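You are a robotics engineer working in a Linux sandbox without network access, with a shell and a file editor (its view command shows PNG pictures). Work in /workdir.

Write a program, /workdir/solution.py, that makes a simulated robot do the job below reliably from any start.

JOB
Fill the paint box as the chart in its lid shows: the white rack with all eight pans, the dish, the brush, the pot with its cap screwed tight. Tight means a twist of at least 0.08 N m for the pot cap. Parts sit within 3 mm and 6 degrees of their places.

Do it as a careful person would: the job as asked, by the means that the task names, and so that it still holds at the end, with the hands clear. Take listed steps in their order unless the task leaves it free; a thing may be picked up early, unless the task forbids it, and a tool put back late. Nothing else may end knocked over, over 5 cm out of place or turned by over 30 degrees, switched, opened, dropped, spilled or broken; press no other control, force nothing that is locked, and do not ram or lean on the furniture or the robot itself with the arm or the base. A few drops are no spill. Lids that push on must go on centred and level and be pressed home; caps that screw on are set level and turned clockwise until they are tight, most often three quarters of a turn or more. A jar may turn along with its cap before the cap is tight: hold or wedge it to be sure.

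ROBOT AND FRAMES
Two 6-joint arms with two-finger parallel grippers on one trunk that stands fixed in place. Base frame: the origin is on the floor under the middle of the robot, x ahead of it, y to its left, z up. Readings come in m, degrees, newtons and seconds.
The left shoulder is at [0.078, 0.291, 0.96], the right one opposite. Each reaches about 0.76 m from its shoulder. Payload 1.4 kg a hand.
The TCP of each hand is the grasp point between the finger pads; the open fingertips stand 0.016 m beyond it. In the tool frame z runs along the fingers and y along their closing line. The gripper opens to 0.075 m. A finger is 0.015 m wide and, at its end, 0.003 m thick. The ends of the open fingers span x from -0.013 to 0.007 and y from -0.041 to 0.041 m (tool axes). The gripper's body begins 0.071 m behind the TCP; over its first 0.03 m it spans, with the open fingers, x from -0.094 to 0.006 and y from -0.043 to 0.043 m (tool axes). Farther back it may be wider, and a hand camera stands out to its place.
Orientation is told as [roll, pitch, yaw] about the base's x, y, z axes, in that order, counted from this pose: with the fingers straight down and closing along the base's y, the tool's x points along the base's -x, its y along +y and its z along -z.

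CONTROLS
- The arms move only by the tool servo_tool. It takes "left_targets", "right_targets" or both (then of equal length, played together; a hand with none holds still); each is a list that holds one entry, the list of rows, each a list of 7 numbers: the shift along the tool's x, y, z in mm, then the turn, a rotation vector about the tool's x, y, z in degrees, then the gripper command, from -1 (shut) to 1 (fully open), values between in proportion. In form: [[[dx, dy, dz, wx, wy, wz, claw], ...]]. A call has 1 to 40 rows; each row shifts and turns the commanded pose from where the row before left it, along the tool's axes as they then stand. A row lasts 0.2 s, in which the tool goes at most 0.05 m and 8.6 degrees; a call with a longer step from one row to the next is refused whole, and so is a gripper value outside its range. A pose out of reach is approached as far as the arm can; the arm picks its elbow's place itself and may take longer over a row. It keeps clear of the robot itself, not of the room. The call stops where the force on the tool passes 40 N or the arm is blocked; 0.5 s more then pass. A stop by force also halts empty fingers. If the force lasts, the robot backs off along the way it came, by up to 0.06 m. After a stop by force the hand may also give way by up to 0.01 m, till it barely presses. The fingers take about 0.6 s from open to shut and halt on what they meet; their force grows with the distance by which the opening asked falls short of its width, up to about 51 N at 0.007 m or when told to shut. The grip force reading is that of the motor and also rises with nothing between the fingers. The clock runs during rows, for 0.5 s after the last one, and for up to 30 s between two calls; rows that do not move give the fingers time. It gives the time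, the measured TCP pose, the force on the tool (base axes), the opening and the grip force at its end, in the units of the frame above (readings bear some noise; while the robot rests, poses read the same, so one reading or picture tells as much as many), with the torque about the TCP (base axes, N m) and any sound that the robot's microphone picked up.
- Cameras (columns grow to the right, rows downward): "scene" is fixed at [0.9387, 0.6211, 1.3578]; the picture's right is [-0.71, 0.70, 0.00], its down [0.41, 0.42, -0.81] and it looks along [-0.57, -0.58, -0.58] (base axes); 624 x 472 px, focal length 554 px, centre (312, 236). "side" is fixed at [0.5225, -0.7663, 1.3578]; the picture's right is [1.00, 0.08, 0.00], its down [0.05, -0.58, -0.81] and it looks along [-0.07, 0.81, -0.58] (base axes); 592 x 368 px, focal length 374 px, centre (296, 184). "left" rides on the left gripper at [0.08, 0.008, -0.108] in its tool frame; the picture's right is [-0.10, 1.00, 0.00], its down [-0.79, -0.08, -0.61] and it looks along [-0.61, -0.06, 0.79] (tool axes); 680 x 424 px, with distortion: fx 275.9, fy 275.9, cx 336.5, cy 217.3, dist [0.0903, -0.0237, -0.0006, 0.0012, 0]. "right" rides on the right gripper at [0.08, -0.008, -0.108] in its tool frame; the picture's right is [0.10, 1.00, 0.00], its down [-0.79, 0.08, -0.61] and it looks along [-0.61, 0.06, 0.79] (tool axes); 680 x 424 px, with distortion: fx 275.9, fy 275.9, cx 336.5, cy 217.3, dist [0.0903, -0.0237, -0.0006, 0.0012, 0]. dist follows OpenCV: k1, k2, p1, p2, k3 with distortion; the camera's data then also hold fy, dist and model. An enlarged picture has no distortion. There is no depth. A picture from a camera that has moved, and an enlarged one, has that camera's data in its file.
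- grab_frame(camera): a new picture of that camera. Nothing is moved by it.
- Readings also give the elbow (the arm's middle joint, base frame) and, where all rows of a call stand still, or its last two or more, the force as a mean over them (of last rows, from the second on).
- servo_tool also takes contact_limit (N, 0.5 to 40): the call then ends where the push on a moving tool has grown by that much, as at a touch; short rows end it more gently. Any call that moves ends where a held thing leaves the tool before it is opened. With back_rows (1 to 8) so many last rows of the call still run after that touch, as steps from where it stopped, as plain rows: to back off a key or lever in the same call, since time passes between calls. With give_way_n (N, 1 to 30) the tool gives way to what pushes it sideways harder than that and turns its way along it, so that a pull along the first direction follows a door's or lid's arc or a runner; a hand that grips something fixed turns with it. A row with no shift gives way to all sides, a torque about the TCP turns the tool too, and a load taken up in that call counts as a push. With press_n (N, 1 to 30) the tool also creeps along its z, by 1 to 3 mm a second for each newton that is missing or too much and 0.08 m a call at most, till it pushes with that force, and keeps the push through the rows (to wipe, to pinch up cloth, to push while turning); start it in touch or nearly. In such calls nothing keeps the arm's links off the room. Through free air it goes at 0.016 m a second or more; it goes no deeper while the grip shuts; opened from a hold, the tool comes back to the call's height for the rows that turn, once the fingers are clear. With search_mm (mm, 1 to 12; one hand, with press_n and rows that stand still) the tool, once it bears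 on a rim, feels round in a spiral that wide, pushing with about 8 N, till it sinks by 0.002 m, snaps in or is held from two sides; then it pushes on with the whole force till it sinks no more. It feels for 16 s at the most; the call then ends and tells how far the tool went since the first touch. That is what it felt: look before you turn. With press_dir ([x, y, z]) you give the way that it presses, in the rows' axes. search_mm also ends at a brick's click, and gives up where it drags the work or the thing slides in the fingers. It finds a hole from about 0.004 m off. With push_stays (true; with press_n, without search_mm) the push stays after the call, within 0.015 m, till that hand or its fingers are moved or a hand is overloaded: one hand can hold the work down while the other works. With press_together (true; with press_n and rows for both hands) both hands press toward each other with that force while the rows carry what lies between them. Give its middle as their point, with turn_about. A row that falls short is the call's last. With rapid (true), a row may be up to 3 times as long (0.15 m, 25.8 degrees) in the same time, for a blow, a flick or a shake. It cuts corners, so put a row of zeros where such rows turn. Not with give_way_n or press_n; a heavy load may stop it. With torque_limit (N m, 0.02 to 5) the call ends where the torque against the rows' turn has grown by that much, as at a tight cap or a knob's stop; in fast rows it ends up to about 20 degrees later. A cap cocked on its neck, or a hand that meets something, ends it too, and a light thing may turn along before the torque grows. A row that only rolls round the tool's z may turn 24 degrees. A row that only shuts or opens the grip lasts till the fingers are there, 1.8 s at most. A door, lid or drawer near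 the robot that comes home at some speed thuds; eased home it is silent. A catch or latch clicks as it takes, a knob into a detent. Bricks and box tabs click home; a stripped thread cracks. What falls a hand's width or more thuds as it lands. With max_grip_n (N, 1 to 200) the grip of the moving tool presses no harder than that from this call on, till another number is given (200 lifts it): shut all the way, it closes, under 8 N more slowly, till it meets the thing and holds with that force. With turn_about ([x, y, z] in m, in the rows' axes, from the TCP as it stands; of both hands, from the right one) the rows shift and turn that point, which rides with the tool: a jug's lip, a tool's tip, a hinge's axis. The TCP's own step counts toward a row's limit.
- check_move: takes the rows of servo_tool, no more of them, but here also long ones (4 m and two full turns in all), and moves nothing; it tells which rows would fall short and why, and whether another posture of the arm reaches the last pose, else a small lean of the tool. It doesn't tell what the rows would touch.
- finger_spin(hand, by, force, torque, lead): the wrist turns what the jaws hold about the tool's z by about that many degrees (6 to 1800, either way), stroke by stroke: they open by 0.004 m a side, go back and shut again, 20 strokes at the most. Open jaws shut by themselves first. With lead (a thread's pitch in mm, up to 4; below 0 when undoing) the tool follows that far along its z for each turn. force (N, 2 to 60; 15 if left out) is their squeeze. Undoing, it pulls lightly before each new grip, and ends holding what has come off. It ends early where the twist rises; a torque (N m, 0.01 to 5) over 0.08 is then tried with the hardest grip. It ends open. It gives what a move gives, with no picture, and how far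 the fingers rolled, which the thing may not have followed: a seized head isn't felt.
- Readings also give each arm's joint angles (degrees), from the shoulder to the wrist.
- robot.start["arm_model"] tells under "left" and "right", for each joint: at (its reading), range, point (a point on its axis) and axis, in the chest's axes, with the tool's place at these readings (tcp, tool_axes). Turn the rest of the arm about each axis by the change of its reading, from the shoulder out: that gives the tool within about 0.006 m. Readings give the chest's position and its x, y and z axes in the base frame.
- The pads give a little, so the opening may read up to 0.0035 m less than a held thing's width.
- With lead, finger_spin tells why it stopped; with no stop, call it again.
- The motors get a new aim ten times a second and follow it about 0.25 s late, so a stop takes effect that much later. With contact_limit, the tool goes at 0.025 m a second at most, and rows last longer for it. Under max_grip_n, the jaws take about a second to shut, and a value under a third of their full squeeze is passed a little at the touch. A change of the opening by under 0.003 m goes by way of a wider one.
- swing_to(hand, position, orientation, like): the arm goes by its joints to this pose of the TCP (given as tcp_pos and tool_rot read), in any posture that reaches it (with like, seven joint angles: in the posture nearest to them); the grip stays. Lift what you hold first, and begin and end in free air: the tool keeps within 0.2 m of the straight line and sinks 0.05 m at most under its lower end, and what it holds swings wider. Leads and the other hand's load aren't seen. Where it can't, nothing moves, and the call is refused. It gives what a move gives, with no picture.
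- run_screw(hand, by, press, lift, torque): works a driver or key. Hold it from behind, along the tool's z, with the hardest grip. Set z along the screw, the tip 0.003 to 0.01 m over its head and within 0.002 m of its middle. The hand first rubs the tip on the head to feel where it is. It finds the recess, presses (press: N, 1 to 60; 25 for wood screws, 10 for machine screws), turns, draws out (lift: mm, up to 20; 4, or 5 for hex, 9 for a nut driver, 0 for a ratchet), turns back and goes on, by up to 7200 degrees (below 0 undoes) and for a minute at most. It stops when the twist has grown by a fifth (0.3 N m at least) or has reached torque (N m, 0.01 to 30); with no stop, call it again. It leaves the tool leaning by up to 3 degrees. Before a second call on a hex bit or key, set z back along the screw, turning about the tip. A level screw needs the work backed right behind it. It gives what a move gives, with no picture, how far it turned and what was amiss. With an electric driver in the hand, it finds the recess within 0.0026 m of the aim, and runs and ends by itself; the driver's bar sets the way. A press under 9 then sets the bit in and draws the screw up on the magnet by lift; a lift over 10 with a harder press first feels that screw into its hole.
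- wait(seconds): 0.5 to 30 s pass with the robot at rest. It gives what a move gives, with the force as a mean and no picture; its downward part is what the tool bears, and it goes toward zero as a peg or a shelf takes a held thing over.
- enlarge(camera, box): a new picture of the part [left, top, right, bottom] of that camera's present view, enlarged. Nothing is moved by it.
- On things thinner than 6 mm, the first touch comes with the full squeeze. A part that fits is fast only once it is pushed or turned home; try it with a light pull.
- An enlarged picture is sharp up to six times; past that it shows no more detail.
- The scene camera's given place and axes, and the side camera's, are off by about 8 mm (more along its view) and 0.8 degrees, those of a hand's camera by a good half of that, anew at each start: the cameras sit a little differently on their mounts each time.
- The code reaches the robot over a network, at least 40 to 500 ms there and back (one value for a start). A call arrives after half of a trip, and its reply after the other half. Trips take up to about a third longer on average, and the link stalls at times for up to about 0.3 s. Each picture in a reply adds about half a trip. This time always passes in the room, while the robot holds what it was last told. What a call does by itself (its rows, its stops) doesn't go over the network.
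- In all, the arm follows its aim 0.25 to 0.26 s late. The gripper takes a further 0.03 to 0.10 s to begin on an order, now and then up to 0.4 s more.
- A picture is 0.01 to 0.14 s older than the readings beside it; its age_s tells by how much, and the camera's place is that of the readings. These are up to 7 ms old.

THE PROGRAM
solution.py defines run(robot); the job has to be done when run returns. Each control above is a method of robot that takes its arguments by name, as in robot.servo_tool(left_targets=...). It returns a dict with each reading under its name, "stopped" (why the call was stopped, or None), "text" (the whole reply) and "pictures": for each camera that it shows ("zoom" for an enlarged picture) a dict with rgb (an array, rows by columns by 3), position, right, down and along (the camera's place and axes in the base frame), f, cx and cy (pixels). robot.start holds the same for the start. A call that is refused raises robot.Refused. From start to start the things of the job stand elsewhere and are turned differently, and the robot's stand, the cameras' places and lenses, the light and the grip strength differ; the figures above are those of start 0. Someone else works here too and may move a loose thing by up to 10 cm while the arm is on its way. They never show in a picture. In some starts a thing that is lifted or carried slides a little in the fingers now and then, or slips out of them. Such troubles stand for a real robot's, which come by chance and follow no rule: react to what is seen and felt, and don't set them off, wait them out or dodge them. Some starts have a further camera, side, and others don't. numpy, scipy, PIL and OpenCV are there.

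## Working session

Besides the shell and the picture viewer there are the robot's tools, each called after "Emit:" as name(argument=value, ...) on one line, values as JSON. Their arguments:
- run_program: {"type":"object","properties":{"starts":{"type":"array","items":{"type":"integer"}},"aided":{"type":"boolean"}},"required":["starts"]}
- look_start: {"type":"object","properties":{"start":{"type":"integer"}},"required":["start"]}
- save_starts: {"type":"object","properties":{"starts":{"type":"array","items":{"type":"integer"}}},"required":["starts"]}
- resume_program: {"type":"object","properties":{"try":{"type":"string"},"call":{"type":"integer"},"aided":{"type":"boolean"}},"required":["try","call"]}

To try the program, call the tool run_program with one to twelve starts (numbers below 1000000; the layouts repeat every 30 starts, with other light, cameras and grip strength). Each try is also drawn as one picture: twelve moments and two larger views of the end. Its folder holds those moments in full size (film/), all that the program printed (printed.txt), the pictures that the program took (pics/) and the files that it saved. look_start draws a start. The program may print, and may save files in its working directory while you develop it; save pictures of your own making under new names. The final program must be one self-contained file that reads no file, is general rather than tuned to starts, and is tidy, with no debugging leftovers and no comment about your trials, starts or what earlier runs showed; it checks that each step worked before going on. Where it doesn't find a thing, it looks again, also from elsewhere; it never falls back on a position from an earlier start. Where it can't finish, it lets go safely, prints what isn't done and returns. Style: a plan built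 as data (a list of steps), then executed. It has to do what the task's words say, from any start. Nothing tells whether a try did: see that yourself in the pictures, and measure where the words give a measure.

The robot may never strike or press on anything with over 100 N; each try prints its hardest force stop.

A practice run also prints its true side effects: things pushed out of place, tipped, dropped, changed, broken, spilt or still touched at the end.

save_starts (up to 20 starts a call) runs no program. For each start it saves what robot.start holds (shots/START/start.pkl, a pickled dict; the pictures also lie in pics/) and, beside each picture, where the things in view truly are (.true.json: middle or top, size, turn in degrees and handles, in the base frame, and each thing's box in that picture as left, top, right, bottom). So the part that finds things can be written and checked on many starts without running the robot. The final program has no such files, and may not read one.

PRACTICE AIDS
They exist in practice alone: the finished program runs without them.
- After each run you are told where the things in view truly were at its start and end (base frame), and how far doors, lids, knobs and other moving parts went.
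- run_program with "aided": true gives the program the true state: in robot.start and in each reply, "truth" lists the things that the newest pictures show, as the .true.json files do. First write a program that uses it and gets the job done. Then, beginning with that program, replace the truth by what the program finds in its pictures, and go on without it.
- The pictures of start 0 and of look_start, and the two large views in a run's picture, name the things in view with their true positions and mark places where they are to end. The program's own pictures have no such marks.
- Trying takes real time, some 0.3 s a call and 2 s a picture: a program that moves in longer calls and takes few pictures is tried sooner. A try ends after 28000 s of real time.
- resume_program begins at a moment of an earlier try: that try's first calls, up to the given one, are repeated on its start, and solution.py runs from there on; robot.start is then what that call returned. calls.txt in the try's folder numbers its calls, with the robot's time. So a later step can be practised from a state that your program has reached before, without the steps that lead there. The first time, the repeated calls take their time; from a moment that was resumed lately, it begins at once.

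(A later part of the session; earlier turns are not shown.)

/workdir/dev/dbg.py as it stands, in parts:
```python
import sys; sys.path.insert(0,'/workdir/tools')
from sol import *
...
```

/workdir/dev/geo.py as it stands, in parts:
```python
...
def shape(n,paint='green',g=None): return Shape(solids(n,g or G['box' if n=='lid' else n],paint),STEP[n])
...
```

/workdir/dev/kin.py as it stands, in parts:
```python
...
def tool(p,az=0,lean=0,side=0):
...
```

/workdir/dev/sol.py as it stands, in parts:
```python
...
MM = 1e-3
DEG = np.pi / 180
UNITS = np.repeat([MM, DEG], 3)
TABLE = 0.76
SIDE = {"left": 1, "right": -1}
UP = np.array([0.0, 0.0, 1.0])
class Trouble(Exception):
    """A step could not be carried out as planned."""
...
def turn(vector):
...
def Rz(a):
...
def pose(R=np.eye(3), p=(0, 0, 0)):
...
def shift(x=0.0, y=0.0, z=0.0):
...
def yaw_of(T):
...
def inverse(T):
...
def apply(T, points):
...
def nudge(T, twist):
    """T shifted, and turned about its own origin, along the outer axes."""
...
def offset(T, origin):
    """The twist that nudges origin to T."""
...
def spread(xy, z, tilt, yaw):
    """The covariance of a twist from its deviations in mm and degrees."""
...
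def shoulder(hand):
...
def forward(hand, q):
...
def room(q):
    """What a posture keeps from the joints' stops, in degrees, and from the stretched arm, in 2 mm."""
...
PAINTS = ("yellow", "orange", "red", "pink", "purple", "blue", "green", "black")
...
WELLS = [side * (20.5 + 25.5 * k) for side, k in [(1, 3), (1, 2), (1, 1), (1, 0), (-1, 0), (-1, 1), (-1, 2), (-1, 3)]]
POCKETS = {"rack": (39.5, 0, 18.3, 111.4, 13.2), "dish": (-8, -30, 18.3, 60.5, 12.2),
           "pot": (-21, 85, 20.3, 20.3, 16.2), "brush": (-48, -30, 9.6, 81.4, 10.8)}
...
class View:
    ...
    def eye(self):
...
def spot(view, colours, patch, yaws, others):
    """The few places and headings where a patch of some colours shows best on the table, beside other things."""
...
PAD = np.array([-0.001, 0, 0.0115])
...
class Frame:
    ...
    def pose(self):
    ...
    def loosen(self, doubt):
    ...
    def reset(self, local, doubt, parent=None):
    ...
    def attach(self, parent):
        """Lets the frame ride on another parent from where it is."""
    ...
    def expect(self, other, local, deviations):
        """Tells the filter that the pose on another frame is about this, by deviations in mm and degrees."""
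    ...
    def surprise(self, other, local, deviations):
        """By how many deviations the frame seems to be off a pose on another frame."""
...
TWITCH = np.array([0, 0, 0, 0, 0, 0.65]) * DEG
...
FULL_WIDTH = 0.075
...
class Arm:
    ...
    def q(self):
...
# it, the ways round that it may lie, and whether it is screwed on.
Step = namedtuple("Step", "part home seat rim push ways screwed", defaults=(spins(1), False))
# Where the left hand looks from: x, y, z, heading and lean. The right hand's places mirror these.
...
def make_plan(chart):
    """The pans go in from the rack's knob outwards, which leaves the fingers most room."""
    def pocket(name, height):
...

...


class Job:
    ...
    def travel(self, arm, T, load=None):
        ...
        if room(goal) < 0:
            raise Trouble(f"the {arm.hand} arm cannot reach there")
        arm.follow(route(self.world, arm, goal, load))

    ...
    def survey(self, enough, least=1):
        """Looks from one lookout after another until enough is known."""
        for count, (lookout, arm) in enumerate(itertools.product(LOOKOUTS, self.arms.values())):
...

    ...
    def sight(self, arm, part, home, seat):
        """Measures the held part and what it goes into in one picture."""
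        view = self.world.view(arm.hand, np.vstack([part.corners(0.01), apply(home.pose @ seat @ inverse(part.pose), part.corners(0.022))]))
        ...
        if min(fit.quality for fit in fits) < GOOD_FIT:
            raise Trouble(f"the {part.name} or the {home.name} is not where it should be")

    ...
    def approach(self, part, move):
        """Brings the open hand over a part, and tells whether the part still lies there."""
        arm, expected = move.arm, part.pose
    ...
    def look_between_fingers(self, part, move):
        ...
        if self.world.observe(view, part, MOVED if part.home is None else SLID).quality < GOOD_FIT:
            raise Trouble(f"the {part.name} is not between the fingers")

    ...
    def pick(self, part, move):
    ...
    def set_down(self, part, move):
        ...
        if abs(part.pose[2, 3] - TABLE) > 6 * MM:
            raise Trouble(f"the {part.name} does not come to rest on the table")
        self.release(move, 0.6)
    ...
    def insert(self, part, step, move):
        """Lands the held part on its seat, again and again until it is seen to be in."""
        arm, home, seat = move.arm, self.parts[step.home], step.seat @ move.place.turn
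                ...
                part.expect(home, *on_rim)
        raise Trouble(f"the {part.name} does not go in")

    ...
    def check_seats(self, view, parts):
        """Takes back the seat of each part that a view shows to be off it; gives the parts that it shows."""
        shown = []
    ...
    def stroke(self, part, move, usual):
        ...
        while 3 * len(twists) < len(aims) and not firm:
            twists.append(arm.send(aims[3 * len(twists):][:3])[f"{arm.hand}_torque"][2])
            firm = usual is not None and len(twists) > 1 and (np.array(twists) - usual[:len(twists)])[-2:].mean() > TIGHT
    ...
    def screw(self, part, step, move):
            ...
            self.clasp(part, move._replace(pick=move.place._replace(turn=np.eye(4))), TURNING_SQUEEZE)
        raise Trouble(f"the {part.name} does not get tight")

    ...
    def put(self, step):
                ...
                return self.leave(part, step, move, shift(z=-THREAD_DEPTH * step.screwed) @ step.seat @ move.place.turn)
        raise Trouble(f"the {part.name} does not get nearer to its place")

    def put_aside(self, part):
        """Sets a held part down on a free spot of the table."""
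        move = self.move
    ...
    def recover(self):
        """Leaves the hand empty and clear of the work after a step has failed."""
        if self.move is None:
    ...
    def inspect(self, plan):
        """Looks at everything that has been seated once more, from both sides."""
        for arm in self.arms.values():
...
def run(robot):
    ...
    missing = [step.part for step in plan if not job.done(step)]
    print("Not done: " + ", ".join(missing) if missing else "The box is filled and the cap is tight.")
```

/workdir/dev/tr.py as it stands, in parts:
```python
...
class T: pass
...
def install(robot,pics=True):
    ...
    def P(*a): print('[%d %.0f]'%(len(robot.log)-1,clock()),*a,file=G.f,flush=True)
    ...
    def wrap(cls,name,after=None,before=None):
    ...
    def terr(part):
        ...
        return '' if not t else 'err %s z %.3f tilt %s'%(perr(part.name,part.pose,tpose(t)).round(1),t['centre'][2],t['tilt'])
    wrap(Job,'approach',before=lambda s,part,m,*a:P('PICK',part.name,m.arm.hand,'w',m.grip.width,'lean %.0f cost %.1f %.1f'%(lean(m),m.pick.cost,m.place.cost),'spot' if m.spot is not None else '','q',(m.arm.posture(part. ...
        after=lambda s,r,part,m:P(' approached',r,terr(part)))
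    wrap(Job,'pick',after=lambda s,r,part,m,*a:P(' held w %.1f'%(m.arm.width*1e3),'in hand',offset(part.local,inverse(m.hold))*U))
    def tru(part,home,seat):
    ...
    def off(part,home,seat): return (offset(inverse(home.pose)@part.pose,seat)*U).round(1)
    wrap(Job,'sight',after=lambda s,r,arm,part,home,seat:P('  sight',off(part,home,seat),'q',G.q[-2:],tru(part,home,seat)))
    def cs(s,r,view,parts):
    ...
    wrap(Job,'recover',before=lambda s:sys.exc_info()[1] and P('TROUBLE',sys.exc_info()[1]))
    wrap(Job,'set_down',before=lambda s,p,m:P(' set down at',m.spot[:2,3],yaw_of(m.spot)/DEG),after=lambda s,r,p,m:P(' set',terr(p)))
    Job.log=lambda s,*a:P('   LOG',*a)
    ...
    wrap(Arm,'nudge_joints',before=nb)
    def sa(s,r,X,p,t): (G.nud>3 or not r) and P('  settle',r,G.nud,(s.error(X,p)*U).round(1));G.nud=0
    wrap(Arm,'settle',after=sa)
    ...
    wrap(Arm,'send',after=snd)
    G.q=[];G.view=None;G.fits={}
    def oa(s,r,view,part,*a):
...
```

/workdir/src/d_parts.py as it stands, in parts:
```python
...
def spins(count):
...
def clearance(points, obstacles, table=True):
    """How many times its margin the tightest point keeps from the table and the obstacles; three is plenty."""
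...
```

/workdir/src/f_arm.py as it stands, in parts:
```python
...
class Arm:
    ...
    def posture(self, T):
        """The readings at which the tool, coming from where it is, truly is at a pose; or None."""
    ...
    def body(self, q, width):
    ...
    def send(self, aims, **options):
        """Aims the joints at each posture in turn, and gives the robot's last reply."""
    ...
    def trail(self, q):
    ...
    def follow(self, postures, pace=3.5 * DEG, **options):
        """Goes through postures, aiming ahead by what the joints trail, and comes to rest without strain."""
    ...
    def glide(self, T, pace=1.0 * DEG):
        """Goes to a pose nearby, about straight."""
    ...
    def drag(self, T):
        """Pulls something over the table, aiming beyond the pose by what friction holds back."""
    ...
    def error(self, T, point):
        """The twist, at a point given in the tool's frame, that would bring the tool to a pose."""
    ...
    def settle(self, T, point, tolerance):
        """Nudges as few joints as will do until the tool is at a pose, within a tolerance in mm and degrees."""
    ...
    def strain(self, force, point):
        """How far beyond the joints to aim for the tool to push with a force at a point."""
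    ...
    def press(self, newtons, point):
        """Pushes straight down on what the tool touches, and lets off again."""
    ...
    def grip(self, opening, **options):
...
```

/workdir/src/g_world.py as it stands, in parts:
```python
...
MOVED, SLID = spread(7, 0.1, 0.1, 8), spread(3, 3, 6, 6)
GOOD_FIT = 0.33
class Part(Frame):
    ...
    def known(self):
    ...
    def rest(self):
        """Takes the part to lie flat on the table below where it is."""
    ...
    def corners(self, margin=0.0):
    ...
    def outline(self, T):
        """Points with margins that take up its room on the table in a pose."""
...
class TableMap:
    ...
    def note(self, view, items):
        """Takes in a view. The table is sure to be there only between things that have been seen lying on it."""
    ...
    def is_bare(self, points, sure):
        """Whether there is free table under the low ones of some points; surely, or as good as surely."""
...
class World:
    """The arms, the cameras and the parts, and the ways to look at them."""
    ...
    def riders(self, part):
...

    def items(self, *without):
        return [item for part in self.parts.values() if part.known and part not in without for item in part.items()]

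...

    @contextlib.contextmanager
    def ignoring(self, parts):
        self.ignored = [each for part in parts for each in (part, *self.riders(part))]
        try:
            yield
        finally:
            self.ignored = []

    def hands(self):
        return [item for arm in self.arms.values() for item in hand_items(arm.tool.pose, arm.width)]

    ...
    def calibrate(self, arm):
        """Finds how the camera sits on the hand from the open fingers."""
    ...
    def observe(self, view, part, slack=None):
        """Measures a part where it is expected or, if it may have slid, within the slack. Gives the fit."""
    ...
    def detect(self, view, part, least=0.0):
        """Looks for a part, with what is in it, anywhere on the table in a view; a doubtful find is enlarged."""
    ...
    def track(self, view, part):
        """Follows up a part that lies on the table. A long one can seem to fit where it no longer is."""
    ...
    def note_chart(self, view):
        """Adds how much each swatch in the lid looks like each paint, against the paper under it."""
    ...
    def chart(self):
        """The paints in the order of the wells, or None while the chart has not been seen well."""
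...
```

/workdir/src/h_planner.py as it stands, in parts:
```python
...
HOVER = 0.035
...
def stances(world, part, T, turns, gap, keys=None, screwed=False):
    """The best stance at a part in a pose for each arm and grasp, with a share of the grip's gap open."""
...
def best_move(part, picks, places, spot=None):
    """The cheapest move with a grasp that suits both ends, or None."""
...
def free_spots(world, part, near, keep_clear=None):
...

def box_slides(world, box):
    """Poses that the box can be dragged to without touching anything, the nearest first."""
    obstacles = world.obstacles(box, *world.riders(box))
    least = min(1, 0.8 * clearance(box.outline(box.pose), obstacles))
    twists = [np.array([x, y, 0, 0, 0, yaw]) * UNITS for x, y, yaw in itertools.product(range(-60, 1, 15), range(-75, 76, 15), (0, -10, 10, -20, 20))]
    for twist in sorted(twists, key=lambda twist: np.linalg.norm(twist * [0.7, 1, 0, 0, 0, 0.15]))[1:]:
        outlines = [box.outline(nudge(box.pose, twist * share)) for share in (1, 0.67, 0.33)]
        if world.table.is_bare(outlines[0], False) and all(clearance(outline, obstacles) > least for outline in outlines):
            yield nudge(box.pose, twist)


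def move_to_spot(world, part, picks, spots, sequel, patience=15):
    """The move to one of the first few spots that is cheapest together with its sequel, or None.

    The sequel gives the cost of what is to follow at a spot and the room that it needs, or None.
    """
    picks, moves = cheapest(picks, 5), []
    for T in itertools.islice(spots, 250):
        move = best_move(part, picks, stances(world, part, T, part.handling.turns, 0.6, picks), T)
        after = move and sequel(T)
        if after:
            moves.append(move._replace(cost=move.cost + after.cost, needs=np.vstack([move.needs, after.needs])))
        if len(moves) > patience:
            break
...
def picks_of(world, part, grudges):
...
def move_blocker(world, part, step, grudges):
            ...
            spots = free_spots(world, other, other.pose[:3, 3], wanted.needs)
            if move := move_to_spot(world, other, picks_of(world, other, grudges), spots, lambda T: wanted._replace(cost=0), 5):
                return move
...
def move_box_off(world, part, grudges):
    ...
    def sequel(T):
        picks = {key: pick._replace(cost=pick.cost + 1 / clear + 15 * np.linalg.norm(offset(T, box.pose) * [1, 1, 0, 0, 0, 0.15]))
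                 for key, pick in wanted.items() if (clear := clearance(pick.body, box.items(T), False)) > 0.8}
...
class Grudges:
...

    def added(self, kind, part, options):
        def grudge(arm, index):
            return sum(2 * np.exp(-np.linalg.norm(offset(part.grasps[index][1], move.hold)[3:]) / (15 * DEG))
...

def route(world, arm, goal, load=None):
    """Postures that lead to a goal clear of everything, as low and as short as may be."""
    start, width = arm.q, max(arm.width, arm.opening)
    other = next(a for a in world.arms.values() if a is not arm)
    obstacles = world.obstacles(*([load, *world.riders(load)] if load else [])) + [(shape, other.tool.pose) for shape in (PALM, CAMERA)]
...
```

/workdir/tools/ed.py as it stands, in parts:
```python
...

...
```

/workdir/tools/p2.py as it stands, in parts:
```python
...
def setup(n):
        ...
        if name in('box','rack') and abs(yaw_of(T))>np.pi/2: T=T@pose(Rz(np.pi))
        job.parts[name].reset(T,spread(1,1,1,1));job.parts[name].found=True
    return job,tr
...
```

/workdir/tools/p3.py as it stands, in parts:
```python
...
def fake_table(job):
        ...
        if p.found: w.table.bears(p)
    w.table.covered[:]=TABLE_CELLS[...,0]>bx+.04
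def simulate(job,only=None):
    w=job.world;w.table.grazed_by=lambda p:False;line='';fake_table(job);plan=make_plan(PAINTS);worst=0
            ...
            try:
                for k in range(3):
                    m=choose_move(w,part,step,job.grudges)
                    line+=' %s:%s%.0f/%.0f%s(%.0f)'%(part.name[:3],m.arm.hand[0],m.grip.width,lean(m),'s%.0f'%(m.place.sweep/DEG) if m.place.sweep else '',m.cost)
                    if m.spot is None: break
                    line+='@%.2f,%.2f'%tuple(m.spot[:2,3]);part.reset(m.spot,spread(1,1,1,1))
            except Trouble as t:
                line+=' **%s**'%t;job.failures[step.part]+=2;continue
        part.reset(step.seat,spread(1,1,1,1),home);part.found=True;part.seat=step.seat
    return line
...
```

```bash
cd /workdir; python - <<'E'
import sys; sys.path.insert(0,'tools')
from ed import *
f='src/h_planner.py'
between(f,'def box_slides','def move_to_spot','''def box_slides(world, box):
    """Poses that the box can be dragged to, the nearest first. Its lid hides what is behind it, so it only comes forward."""
    obstacles, back = world.obstacles(box, *world.riders(box)), np.array([[0.105, -0.125, 0], [0.105, 0.125, 0]])
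    least = min(1, 0.8 * clearance(box.outline(box.pose), obstacles))
    twists = [np.array([x, y, 0, 0, 0, yaw]) * UNITS for x, y, yaw in itertools.product(range(-60, 0, 15), range(-75, 76, 15), range(-20, 21, 10))]
    for twist in sorted(twists, key=slide_length):
        outlines = [box.outline(nudge(box.pose, twist * share)) for share in (1, 0.67, 0.33)]
        if (apply(inverse(box.pose) @ nudge(box.pose, twist), back)[:, 0].max() < 0.095 and world.table.is_bare(outlines[0], False)
                and all(clearance(outline, obstacles) > least for outline in outlines)):
            yield nudge(box.pose, twist)


def slide_length(twist):
    return np.linalg.norm(twist * [1, 1, 0, 0, 0, 0.14])


''')
sub(f,"15 * np.linalg.norm(offset(T, box.pose) * [1, 1, 0, 0, 0, 0.15])","15 * slide_length(offset(T, box.pose))")
sub(f,'''def route(world, arm, goal, load=None):
    """Postures that lead to a goal clear of everything, as low and as short as may be."""
    start, width = arm.q, max(arm.width, arm.opening)
''','''def route(world, arm, goal):
    """Postures that lead to a goal clear of everything, as low and as short as may be."""
    start, width, load = arm.q, max(arm.width, arm.opening), world.held_by(arm)
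''')
sub('src/g_world.py','''    def items(self, *without):
''','''    def held_by(self, arm):
        return next((part for part in self.parts.values() if part.parent is arm.tool), None)

    def items(self, *without):
''')
E
cat > src/i_job.py <<'E'
# ---------------------------------------------------------------- the job

# A step: a part, what it goes into, its pose there, how high the rim stands over that, the push that seats
# it, the ways round that it may lie, and whether it is screwed on.
Step = namedtuple("Step", "part home seat rim push ways screwed", defaults=(spins(1), False))
# Where the left hand looks from: x, y, z, heading and lean. The right hand's places mirror these.
LOOKOUTS = [(0.36, 0.18, 1.0, 0, 0), (0.36, 0.18, 1.0, 0, 28), (0.40, 0.36, 1.0, -15, 20), (0.30, 0.33, 0.98, 0, 0),
            (0.56, 0.42, 1.0, -35, 35), (0.52, 0.26, 1.02, 0, 25)]
PARKED = (0.24, 0.42, 0.97, 25, 5)
PITCH, THREAD_DEPTH = 3 * MM, 7.2 * MM
# The cap is turned with this squeeze, and holds firm when the twist rises by this much or the pads slip on it.
TURNING_SQUEEZE, TIGHT, SLIP = 15, 0.11, 0.25 * MM
ATTEMPTS = 6


def make_plan(chart):
    """The pans go in from the rack's knob outwards, which leaves the fingers most room."""
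    def pocket(name, height):
        return shift(*np.array([*POCKETS[name][:2], height]) * MM)

    wells = sorted(zip(chart, WELLS), key=lambda well: abs(well[1]))
    return [*(Step(paint, "rack", shift(0, y * MM, 3.8 * MM), 5.6 * MM, 4) for paint, y in wells),
            Step("rack", "box", pocket("rack", 8.2), 5 * MM, 6),
            Step("dish", "box", pocket("dish", 7.8), 4 * MM, 5),
            Step("brush", "box", pocket("brush", 15.5), 10 * MM, 8, ways=spins(2)),
            Step("pot", "box", pocket("pot", 7.8), 8 * MM, 5),
            Step("cap", "pot", shift(z=27 * MM), 0, 3, screwed=True)]


def stays(T, expected):
    change = offset(T, expected)
    return np.linalg.norm(change[:3]) < 0.012 and abs(change[5]) < 12 * DEG


class Job:
    def __init__(self, robot):
        self.world, self.grudges, self.failures = World(robot), Grudges(), Counter()
        self.parts, self.arms = self.world.parts, self.world.arms
        self.move, self.box_dragged = None, np.zeros(6)

    # ---- going and looking

    def travel(self, arm, T):
        goal = arm.posture(T)
        if room(goal) < 0:
            raise Trouble(f"the {arm.hand} arm cannot reach there")
        arm.follow(route(self.world, arm, goal))

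    def station(self, arm, station):
        T = station_pose(arm, *station)
        if arm.posture(T) is None or np.abs(arm.posture(T) - arm.q).max() > 5 * DEG:
            self.travel(arm, T)

    def make_way_for(self, arm):
        self.station(next(other for other in self.arms.values() if other is not arm), PARKED)

    def rise(self, arm, away=None):
        """Backs off from the work the given or the freest way, nearer to the shoulder if the arm is too short for it."""
        T, obstacles = arm.tool.pose, self.world.obstacles(self.world.held_by(arm))
        inward = (shoulder(arm.hand) - T[:3, 3]) * [1, 1, 0]
        goals = [shift(*way * HOVER + share * inward) @ T for way in ([UP, -T[:3, 2]] if away is None else [away])
                 for share in (0, 0.01, 0.02, 0.04, 0.08)]
        goals = [goal for goal in goals if room(arm.posture(goal)) > 0.3] or goals[-1:]
        if away is None and len(goals) > 1:
            goals.sort(key=lambda goal: -min(0.5, clearance(arm.body(arm.posture(goal), arm.width), obstacles)))
        arm.glide(goals[0], 1.5 * DEG)

    def review(self, view, parts=None):
        """Follows up the loose parts in a wide view, and looks for those that are lost."""
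        parts = parts or self.parts.values()
        for part in parts:
            if part.found and part.parent is None:
                self.world.track(view, part)
        for part in parts:
            if not part.found and (self.parts["box"].found or part.name == "box"):
                self.world.detect(view, part)
        if self.parts["box"].found:
            self.world.note_chart(view)
            self.world.table.note(view, self.world.items() + self.world.hands())

    def survey(self, enough, least=0):
        """Looks from one lookout after another until enough is known."""
        for count, (lookout, arm) in enumerate(itertools.product(LOOKOUTS, self.arms.values())):
            if count >= least and enough():
                return
            with contextlib.suppress(Trouble):
                self.station(arm, lookout)
                self.review(self.world.view(arm.hand))
        for name in self.world.cameras:
            if name not in SIDE and not enough():
                self.review(self.world.view(name))

    def find(self, *parts):
        self.survey(lambda: all(part.known for part in parts))
        for part in parts:
            if not part.known:
                raise Trouble(f"the {part.name} is not to be seen")

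    def get_bearings(self):
        for arm in self.arms.values():
            self.station(arm, LOOKOUTS[0])
            self.world.calibrate(arm)
        self.survey(lambda: self.world.chart() and all(part.found for part in self.parts.values() if part.handling), 6)

    def sight(self, move, home, seat):
        """Measures the held part and what it goes into in one picture."""
        part = move.part
        view = self.world.view(move.arm.hand, np.vstack([part.corners(0.01), apply(home.pose @ seat @ inverse(part.pose), part.corners(0.022))]))
        fits = [self.world.observe(view, home, MOVED), self.world.observe(view, part, SLID)]
        if min(fit.quality for fit in fits) < GOOD_FIT:
            raise Trouble(f"the {part.name} or the {home.name} is not where it should be")

    # ---- taking and letting go

    def approach(self, move):
        """Brings the open hand over a part, and tells whether the part still lies there."""
        part, arm, expected = move.part, move.arm, move.part.pose
        self.make_way_for(arm)
        arm.opening = (move.grip.width + 2 * move.grip.gap) * MM
        self.travel(arm, shift(*move.pick.away * HOVER) @ part.pose @ move.pick.turn @ move.hold)
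        self.review(self.world.view(arm.hand))
        return part.known and stays(part.pose, expected)

    def close_in(self, move):
        for height in (0.4 * HOVER, 0):
            move.arm.glide(shift(*move.pick.away * height) @ move.part.pose @ move.pick.turn @ move.hold)
        self.look_between_fingers(move)

    def look_between_fingers(self, move):
        part = move.part
        view = self.world.view(move.arm.hand, part.corners(0.012 if part.home is None else 0.03))
        if part.home is not None:
            self.world.observe(view, part.home)
        if self.world.observe(view, part, MOVED if part.home is None else SLID).quality < GOOD_FIT:
            raise Trouble(f"the {part.name} is not between the fingers")

    def clasp(self, move, turn, squeeze):
        move.arm.settle(move.part.pose @ turn @ move.hold, PAD, (1, 1, 0.8, 2, 2, 2.5))
        move.arm.grip(0, max_grip_n=squeeze)
        self.check_hold(move)

    @staticmethod
    def holds(move):
        return -4.5 < move.arm.width / MM - move.grip.width < 2.5

    def check_hold(self, move):
        if not self.holds(move):
            raise Trouble(f"the {move.part.name} is not held")

    def take(self, move):
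        part, arm = move.part, move.arm
        self.close_in(move)
        self.clasp(move, move.pick.turn, part.handling.squeeze)
        part.local, part.seat = part.local @ move.pick.turn, None
        part.attach(arm.tool)
        part.loosen(np.diag([0.5 * MM, 3 * MM, 0.4 * MM, 3 * DEG, 1 * DEG, 4 * DEG]) ** 2)
        part.expect(arm.tool, inverse(move.hold), (50, 0.5, 50, 1, 50, 1))
        if part.name != "box":
            arm.load = part.handling.weight
            self.rise(arm, move.pick.away)
            self.check_hold(move)

    def release(self, move, share):
        move.arm.load = 0.0
        move.arm.grip((move.grip.width + 2 * max(1.5, share * move.grip.gap)) * MM)

    def set_down(self, move):
        """Brings the held part to its spot on the table; the box is dragged there."""
        part, arm = move.part, move.arm

        def goal(height):
            return shift(z=height) @ move.spot @ move.place.turn @ inverse(part.local)

        if part.name == "box":
            before = part.pose
            arm.drag(goal(0))
            self.box_dragged += offset(part.pose, before)
        else:
            self.travel(arm, shift(*move.place.away * 0.8 * HOVER) @ goal(0))
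            self.check_hold(move)
            self.world.observe(self.world.view(arm.hand, part.corners(0.01)), part, SLID)
            arm.glide(goal(6 * MM))
            arm.glide(goal(-2 * MM), 0.5 * DEG)
            arm.press(2, part.local[:3, 3])
            if abs(part.pose[2, 3] - TABLE) > 6 * MM:
                raise Trouble(f"the {part.name} does not come to rest on the table")
        self.release(move, 0.6)
        part.rest()
        self.rise(arm, move.place.away)
        self.review(self.world.view(arm.hand))

    # ---- seating

    def carry(self, step, move):
        """Brings the held part over its seat, wherever that is by now, and gives the move as it then stands."""
        part, arm, home = move.part, move.arm, self.parts[step.home]
        for _ in range(3):
            expected = home.pose
            self.travel(arm, shift(*move.place.away * HOVER) @ home.pose @ step.seat @ move.place.turn @ inverse(part.local))
            self.check_hold(move)
            self.review(self.world.view(arm.hand), [home.home or home])
            if home.known and stays(home.pose, expected):
                return move
            self.find(home)
            self.make_way_for(arm)
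            places = places_of(self.world, part, step, self.grudges, [(arm, move.grasp)])
            if not places:
                break
            move = move._replace(place=places[arm, move.grasp])
        raise Trouble(f"the {home.name} has moved away")

    def insert(self, step, move):
        """Lands the held part on its seat, again and again until it is seen to be in."""
        part, arm, home, seat = move.part, move.arm, self.parts[step.home], step.seat @ move.place.turn
        x, y = part.shape.high[:2] / MM
        tolerance = np.array([0.7, 0.7, 2, *np.minimum(np.array([1.2 / y, 1 / x, 0.7 / max(x, y)]) / DEG, 2)])
        on_rim = shift(z=step.rim) @ seat, (99, 99, 0.6, 99, 99, 99)

        def goal(height, away=UP):
            return shift(*away * height) @ home.pose @ seat @ inverse(part.local)

        for attempt in range(8):
            if part.against(home, seat)[0][2] > step.rim + 3 * MM:
                if attempt:
                    arm.glide(goal(HOVER, move.place.away))
                self.sight(move, home, seat)
                arm.settle(goal(0.9 * HOVER, move.place.away), part.local[:3, 3], tolerance * [2, 2, 4, 2, 2, 2])
            arm.glide(goal(step.rim + 4 * MM))
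            self.sight(move, home, seat)
            arm.settle(goal(step.rim + 4 * MM), part.local[:3, 3], tolerance)
            arm.glide(goal(-MM), 0.5 * DEG)
            arm.press(step.push + arm.load, part.local[:3, 3])
            part.loosen(spread(0.3, 0.3, 1.5, 1.5))
            home.loosen(spread(0.7, 0, 0, 0.4))
            arm.tool.loosen(spread(0.4, 0.4, 0.2, 0.2))
            self.sight(move, home, seat)
            if step.screwed and part.surprise(home, *on_rim) < 3:
                part.expect(home, *on_rim)
            if part.surprise(home, seat, (0.5, 0.5, 0.5, *2 * tolerance[3:])) < 3:
                return part.reset(seat, spread(0.3, 0.3, 0.5, 0.6), home)
            if part.small and not step.screwed and part.surprise(home, *on_rim) < 2.5:
                part.expect(home, *on_rim)
        raise Trouble(f"the {part.name} does not go in")

    def leave(self, move, seat, share):
        self.release(move, share)
        move.part.reset(seat, spread(0.3, 0.3, 0.5, 0.6), move.part.home)
        move.part.seat = seat
        self.rise(move.arm, move.place.away)
        self.check_seats(self.world.view(move.arm.hand), [move.part])

    def check_seats(self, view, parts):
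        """Takes back the seat of each part that a view shows to be off it; gives the parts that it shows."""
        shown = []
        for part in parts:
            self.world.observe(view, part.home, MOVED if part.home.parent is None else None)
            part.loosen(spread(0.3, 0.3, 0.4, 0.4))
            fit = self.world.observe(view, part, SLID)
            if fit.shown > 0.5:
                shown.append(part)
                if fit.quality < GOOD_FIT or fit.colours < 0.4:
                    part.seat, part.found = None, False
                elif part.surprise(part.home, part.seat, (0.8, 0.8, 0.8, 2, 2, 2)) > 3:
                    part.seat = None
        return shown

    # ---- screwing

    def stroke(self, move, usual):
        """Turns the hand clockwise round the cap, as far as it goes or until the cap holds firm.

        Gives the twists felt, the postures passed, and whether the cap held firm.
        """
        arm, start, middle, width = move.arm, move.arm.tool.pose, move.part.pose[:3, 3], move.arm.width
        angles = np.arange(0, move.place.sweep + DEG, 5 * DEG)
        postures = [arm.posture(shift(*middle - UP * PITCH * a / (2 * np.pi)) @ pose(Rz(-a)) @ shift(*-middle) @ start) for a in angles]
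        if min(map(room, postures)) < -0.5:
            raise Trouble(f"the {arm.hand} arm cannot turn the {move.part.name}")
        lean_in, twists, firm = arm.strain(-2 * UP * self.holds(move), apply(inverse(start), middle)), [], False
        aims = [q + arm.trail(q) * np.tanh((q - last) / (0.3 * DEG)) + lean_in for last, q in zip(postures, postures[1:])]
        while 3 * len(twists) < len(aims) and not firm:
            twists.append(arm.send(aims[3 * len(twists):][:3])[f"{arm.hand}_torque"][2])
            firm = usual is not None and (twists[-1] - usual[len(twists) - 1] > TIGHT or abs(arm.width - width) > SLIP)
        arm.send([arm.q + TWITCH, arm.q])
        return twists, postures[:3 * len(twists) + 1], firm

    def screw(self, step, move):
        """Turns the cap stroke by stroke, until it is down and has held firm twice in a row.

        The first stroke, with a loose cap or with open fingers, shows what twist the joints take by themselves.
        """
        part, arm, home, felt, firm = move.part, move.arm, self.parts[step.home], [], []
        for _ in range(round(1200 * DEG / move.place.sweep)):
            twists, postures, held_firm = self.stroke(move, np.median(felt[:5], axis=0) if felt else None)
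            firm.append(held_firm)
            felt += [] if held_firm else [twists]
            depth = self.depth(step) + self.holds(move) * PITCH * (len(twists) - held_firm) * 15 / 360
            self.release(move, 0.8)
            part.reset(shift(z=-min(depth, THREAD_DEPTH)) @ step.seat @ move.place.turn, spread(0.3, 1, 0.7, 0.1), home)
            arm.follow([*postures[:0:-3], postures[0]])
            self.look_between_fingers(move)
            self.log('%.1f' % (self.depth(step) / MM), twists, held_firm, (offset(part.local, step.seat @ move.place.turn) / UNITS).round(1))
            if firm[-2:] == [True, True] and self.depth(step) > 0.7 * THREAD_DEPTH:
                return self.leave(move, shift(z=-THREAD_DEPTH) @ step.seat @ move.place.turn, 0.8)
            self.clasp(move, np.eye(4), TURNING_SQUEEZE)
        raise Trouble(f"the {part.name} does not get tight")

    def depth(self, step):
        """How far a cap has gone down its thread."""
        return step.seat[2, 3] - self.parts[step.part].local[2, 3]

    def on_thread(self, step):
        part, home = self.parts[step.part], self.parts[step.home]
        return (step.screwed and part.home is home and np.linalg.norm(part.local[:2, 3]) < 2 * MM
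                and self.depth(step) > -MM and part.local[2, 2] > np.cos(5 * DEG))

    def screw_on(self, step):
        """Goes on with a cap that is on its thread already."""
        part = self.parts[step.part]
        part.local = shift(z=-self.depth(step)) @ step.seat
        places = places_of(self.world, part, step, self.grudges)
        move = self.move = best_move(part, places, places)
        if move is None:
            raise Trouble(f"no grasp can turn the {part.name}")
        with self.grudges.blaming("place", move):
            if self.approach(move):
                self.close_in(move)
                self.screw(step, move)

    def log(self, *a):
        pass

    # ---- the steps

    def put(self, step):
        """Carries out a step, with whatever moves have to come first."""
        part, home = self.parts[step.part], self.parts[step.home]
        for _ in range(8):
            self.find(part, home)
            if self.on_thread(step):
                return self.screw_on(step)
            move = self.move = choose_move(self.world, part, step, self.grudges)
            with self.grudges.blaming("pick", move):
                if not (self.approach(move) and home.known):
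                    continue
                self.take(move)
            if move.spot is not None:
                self.set_down(move)
                continue
            move = self.move = self.carry(step, move)
            with self.grudges.blaming("place", move):
                self.insert(step, move)
                return self.screw(step, move) if step.screwed else self.leave(move, step.seat @ move.place.turn, 0)
        raise Trouble(f"the {part.name} does not get nearer to its place")

    def put_aside(self, move):
        """Sets a held part down on a free spot of the table."""
        part, arm = move.part, move.arm
        self.rise(arm)
        for T in itertools.islice(free_spots(self.world, part, part.pose[:3, 3]), 250):
            places = stances(self.world, part, T, part.handling.turns, 0.6, [(arm, move.grasp)])
            if places:
                return self.set_down(move._replace(place=places[arm, move.grasp], spot=T))

    def recover(self):
        """Leaves the hand empty and clear of the work after a step has failed."""
        move, self.move = self.move, None
        if move is None:
            return
        part, arm = move.part, move.arm
        with contextlib.suppress(Trouble):
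            if part.held and self.holds(move) and part.name != "box":
                self.put_aside(move)
        with contextlib.suppress(Trouble):
            if arm.opening == 0:
                self.release(move, 1)
        if part.held:
            part.rest()
            part.found = False
        with contextlib.suppress(Trouble):
            if arm.tool.pose[2, 3] < TABLE + 0.07:
                self.rise(arm)
            self.review(self.world.view(arm.hand))

    def done(self, step):
        part = self.parts[step.part]
        return part.seat is not None and part.found

    def next_step(self, plan):
        """The first step that is still open; among the pans, one that has failed lets the others go first."""
        waiting = [step for step in plan if not self.done(step) and self.failures[step.part] < ATTEMPTS]
        alike = [step for step in waiting if step.home == waiting[0].home == "rack"] or waiting[:1]
        return min(alike, key=lambda step: self.failures[step.part] // 2, default=None)

    def attempt(self, action, *arguments):
        try:
            action(*arguments)
        except Trouble as trouble:
            print(f"Trouble: {trouble}.")
            self.recover()

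    def work_through(self, plan):
        while step := self.next_step(plan):
            self.attempt(self.put, step)
            self.failures[step.part] += not self.done(step)

    def put_box_back(self):
        """Drags the box back if it has been dragged far."""
        box = self.parts["box"]
        for _ in range(3):
            if slide_length(self.box_dragged) > 0.03:
                self.find(box)
                spots = [nudge(box.pose, -share * self.box_dragged * [1, 1, 0, 0, 0, 1]) for share in (0.85, 0.7)]
                move = self.move = move_to_spot(self.world, box, picks_of(self.world, box, self.grudges), spots, None)
                if move and self.approach(move):
                    with self.grudges.blaming("pick", move):
                        self.take(move)
                    self.set_down(move)

    def inspect(self, plan):
        """Looks at everything that has been seated once more, from both sides."""
        for arm in self.arms.values():
            with contextlib.suppress(Trouble):
                self.make_way_for(arm)
                arm.opening = FULL_WIDTH
                middle = self.parts["box"].pose[:3, 3]
                self.station(arm, (middle[0] - 0.06, SIDE[arm.hand] * middle[1] + 0.06, 0.93, -10, 25))
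                view = self.world.view(arm.hand)
                self.review(view, [self.parts["box"]])
                self.check_seats(view, [self.parts[step.part] for step in plan if self.done(step) and self.parts[step.part].known])

    def withdraw(self):
        self.recover()
        for arm in self.arms.values():
            with contextlib.suppress(Trouble):
                self.station(arm, PARKED)

    def carry_out(self, plan):
        for _ in range(3):
            self.work_through(plan)
            self.attempt(self.put_box_back)
            self.inspect(plan)
            if all(map(self.done, plan)):
                return
            self.failures.clear()


def run(robot):
    job, plan = Job(robot), make_plan(PAINTS)
    try:
        job.get_bearings()
        if not job.world.chart():
            raise Trouble("the chart in the lid is not to be seen")
        plan = make_plan(job.world.chart())
        job.carry_out(plan)
    except (Trouble, robot.Refused) as trouble:
        print(f"Trouble: {trouble}.")
    finally:
        job.withdraw()
        missing = [step.part for step in plan if not job.done(step)]
        print("Not done: " + ", ".join(missing) if missing else "The box is filled and the cap is tight.")
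E
python - <<'E'
import sys; sys.path.insert(0,'/workdir/tools')
from ed import *
f='src/h_planner.py'
sub(f,'''    def added(self, kind, part, options):
''','''    @contextlib.contextmanager
    def blaming(self, kind, move):
        try:
            yield
        except Trouble:
            self.failures.append((kind, move))
            raise

    def added(self, kind, part, options):
''')
sub(f,'''        after = move and sequel(T)
        if after:
            moves.append(move._replace(cost=move.cost + after.cost, needs=np.vstack([move.needs, after.needs])))
''','''        if move and sequel is None:
            moves.append(move)
        elif move and (after := sequel(T)):
            moves.append(move._replace(cost=move.cost + after.cost, needs=np.vstack([move.needs, after.needs])))
''')
sub(f,"lambda T: wanted._replace(cost=0), 5)","None, 5)")
sub(f,"The sequel gives the cost of what is to follow at a spot and the room that it needs, or None.","The sequel, if there is one, gives the move that is to follow at a spot, or None where that cannot be made.")
f='dev/tr.py'
sub(f,"before=lambda s,part,m,*a:P('PICK',part.name,m.arm.hand,'w',m.grip.width,'lean %.0f cost %.1f %.1f'%(lean(m),m.pick.cost,m.place.cost),'spot' if m.spot is not None else '','q',(m.arm.posture(part.pose@m.pick.turn@m.hold)/DEG).round()),","before=lambda s,m:P('PICK',m.part.name,m.arm.hand,'w',m.grip.width,'lean %.0f cost %.1f %.1f'%(lean(m),m.pick.cost,m.place.cost),'spot' if m.spot is not None else '','q',(m.arm.posture(m.part.pose@m.pick.turn@m.hold)/DEG).round()),")
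sub(f,"after=lambda s,r,part,m:P(' approached',r,terr(part)))","after=lambda s,r,m:P(' approached',r,terr(m.part)))")
sub(f,"wrap(Job,'pick',after=lambda s,r,part,m,*a:P(' held w %.1f'%(m.arm.width*1e3),'in hand',offset(part.local,inverse(m.hold))*U))","wrap(Job,'take',after=lambda s,r,m:P(' held w %.1f'%(m.arm.width*1e3),'in hand',offset(m.part.local,inverse(m.hold))*U))")
sub(f,"after=lambda s,r,arm,part,home,seat:P('  sight',off(part,home,seat),'q',G.q[-2:],tru(part,home,seat)))","after=lambda s,r,m,home,seat:P('  sight',off(m.part,home,seat),'q',G.q[-2:],tru(m.part,home,seat)))")
sub(f,"before=lambda s,p,m:P(' set down at',m.spot[:2,3],yaw_of(m.spot)/DEG),after=lambda s,r,p,m:P(' set',terr(p)))","before=lambda s,m:P(' set down at',m.spot[:2,3]*1e3,round(yaw_of(m.spot)/DEG)),after=lambda s,r,m:P(' set',m.part.pose[:2,3]*1e3,terr(m.part)))")
sub(f,"def sa(s,r,X,p,t): (G.nud>3 or not r) and P('  settle',r,G.nud,(s.error(X,p)*U).round(1));G.nud=0","def sa(s,r,X,p,t): (G.nud>4 or np.abs(s.error(X,p)*U/t).max()>1) and P('  settle',G.nud,(s.error(X,p)*U).round(1));G.nud=0")
sub(f,"    G.q=[];G.view=None","    def tb(s,v,p): G.was=p.found\n    wrap(World,'track',before=tb,after=lambda s,r,v,p:(not p.found or not p.small and p.handling and 'q0.' in G.fits[p.name] and float(G.fits[p.name][1:5])<.5 and float(G.fits[p.name][-4:])>.3) and P('   LOST' if not p.found else '   weak',p.name,G.fits[p.name],terr(p)))\n    G.q=[];G.view=None")
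f='tools/p3.py'
sub(f,"for k in range(3):","for k in range(6):")
sub(f,"(part.name[:3],m.arm.hand[0]","(m.part.name[:3],m.arm.hand[0]")
sub(f,"line+='@%.2f,%.2f'%tuple(m.spot[:2,3]);part.reset(m.spot,spread(1,1,1,1))","line+='@%.2f,%.2f'%tuple(m.spot[:2,3])+(str((offset(m.spot,m.part.pose)/UNITS)[[0,1,5]].round()) if m.part.name=='box' else '');m.part.reset(m.spot,spread(1,1,1,1))")
sub('tools/p2.py',"job.parts[name].found=True","job.parts[name].found=job.parts[name].ever_found=True")
sub(f,"part.found=True;","part.found=part.ever_found=True;")
E
python tools/build.py; (timeout 550 python tools/p3.py 0 1 7 > /tmp/a.txt 2>&1 &) ; timeout 550 python tools/p3.py 9 16 5 10; sleep 5; cat /tmp/a.txt
```

```text
1990 lines
9  pin:l30/0(5) pur:l30/-10(5) red:l30/0(5) blu:l19/16(5) ora:l30/0(5) gre:l19/24(6) yel:l30/0(5) bla:l19/24(6) rac:l23/-10(9)@0.44,0.06 rac:r23/16(5) dis:r46/8(4) bru:r12/0(3) pot:r40/16(4) **no way to bring the cap to its place** **no way to bring the cap to its place** **no way to bring the cap to its place** 25s
16  pin:l30/0(4) pur:l30/0(4) red:l30/8(4) blu:l19/8(3) ora:l30/8(5) gre:l19/8(4) yel:l30/16(5) bla:l19/8(3) rac:l11/24(6) dis:r36/30(6) bru:r12/8(4) pot:l40/8(3) **no way to bring the cap to its place** **no way to bring the cap to its place** **no way to bring the cap to its place** 25s
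5  pin:l19/42(18) pur:l19/36(9) red:l19/24(9) blu:l19/30(7) ora:l19/24(9) gre:l19/36(8) yel:l19/24(8) bla:l19/36(8) rac:l11/30(15)@0.47,-0.00 rac:r11/36(9) dis:r36/24(9)@0.48,-0.21 dis:r46/24(5) bru:r12/0(4) pot:r40/46(11) cap:r37/36s75(10) 9s
10  pin:l19/42(18) pur:l19/24(9) red:l19/24(9) blu:l19/24(6) ora:l19/24(9) gre:l19/30(6) yel:l19/24(9) bla:l19/30(7) rac:l11/24(16)@0.47,0.09 rac:r11/42(10) dis:r46/30(7) bru:r12/8(5) pot:l40/30(8) cap:r37/42s60(12) 10s
0  pin:l30/-10(7) pur:l30/0(6) red:l19/16(5) blu:l30/0(6) ora:l19/16(5) gre:l30/0(6) yel:l19/16(5) bla:l30/0(6) rac:l11/42(10) dis:r46/24(5) bru:r12/0(4) **no way to bring the pot to its place** **no way to bring the pot to its place** **no way to bring the pot to its place** **no way to bring the cap to its place** **no way to bring the cap to its place** **no way to bring the cap to its place** 31s
1  pin:l19/42(18) pur:l19/36(9) red:l19/30(9) blu:l19/30(7) ora:l19/24(10) gre:l19/30(8) yel:l19/30(9) bla:l19/36(8) rac:l11/30(15)@0.48,-0.00 rac:r11/36(9) dis:r46/30(6) bru:r12/8(4) **no way to bring the pot to its place** **no way to bring the pot to its place** **no way to bring the pot to its place** **no way to bring the cap to its place** **no way to bring the cap to its place** **no way to bring the cap to its place** 21s
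7  pin:l19/42(18) pur:l19/36(10) red:l19/30(10) blu:l19/30(7) ora:l19/24(9) gre:l19/42(12) yel:l19/24(9) bla:l30/16(11)@0.48,0.18 bla:l19/36(8) rac:l11/30(18)@0.50,0.12 rac:r11/46(12) dis:r46/30(7) bru:r12/8(5) pot:l40/36(8) cap:l37/42s75(12) 11s
```

```bash
cd /workdir; python - <<'E'
import sys; sys.path.insert(0,'/workdir/tools')
from ed import *
sub('tools/p3.py',"    w.table.covered[:]=TABLE_CELLS[...,0]>bx+.04\n","    w.table.covered[:]=(TABLE_CELLS[...,0]>bx+.04)&(np.abs(TABLE_CELLS[...,1]-job.parts['box'].pose[1,3])>.21)\n")
E
cat > tools/p7.py <<'E'
import sys; sys.path.insert(0,'/workdir/dev'); sys.path.insert(0,'/workdir/tools')
from p3 import *
for n,name in [(0,'pot'),(9,'cap'),(16,'cap')]:
    job,tr=setup(n);t0=time.time();print(n,simulate(job,['pot','cap']),'%.0fs'%(time.time()-t0))
E
python tools/p7.py
```

```text
0  box:r7/16(20)@0.52,0.02[-30.  45.   0.] pot:r29/46(13) cap:r37/36s75(10) 9s
9  pot:r40/16(4) box:r7/8(21)@0.46,-0.12[-45.  15. -10.] cap:r37/-30(15)@0.42,-0.27 cap:r37/8s120(5) 23s
16  pot:l40/8(3) box:r7/8(14)@0.44,0.07[-60.  45.  10.] cap:r37/30s75(9) 13s
```

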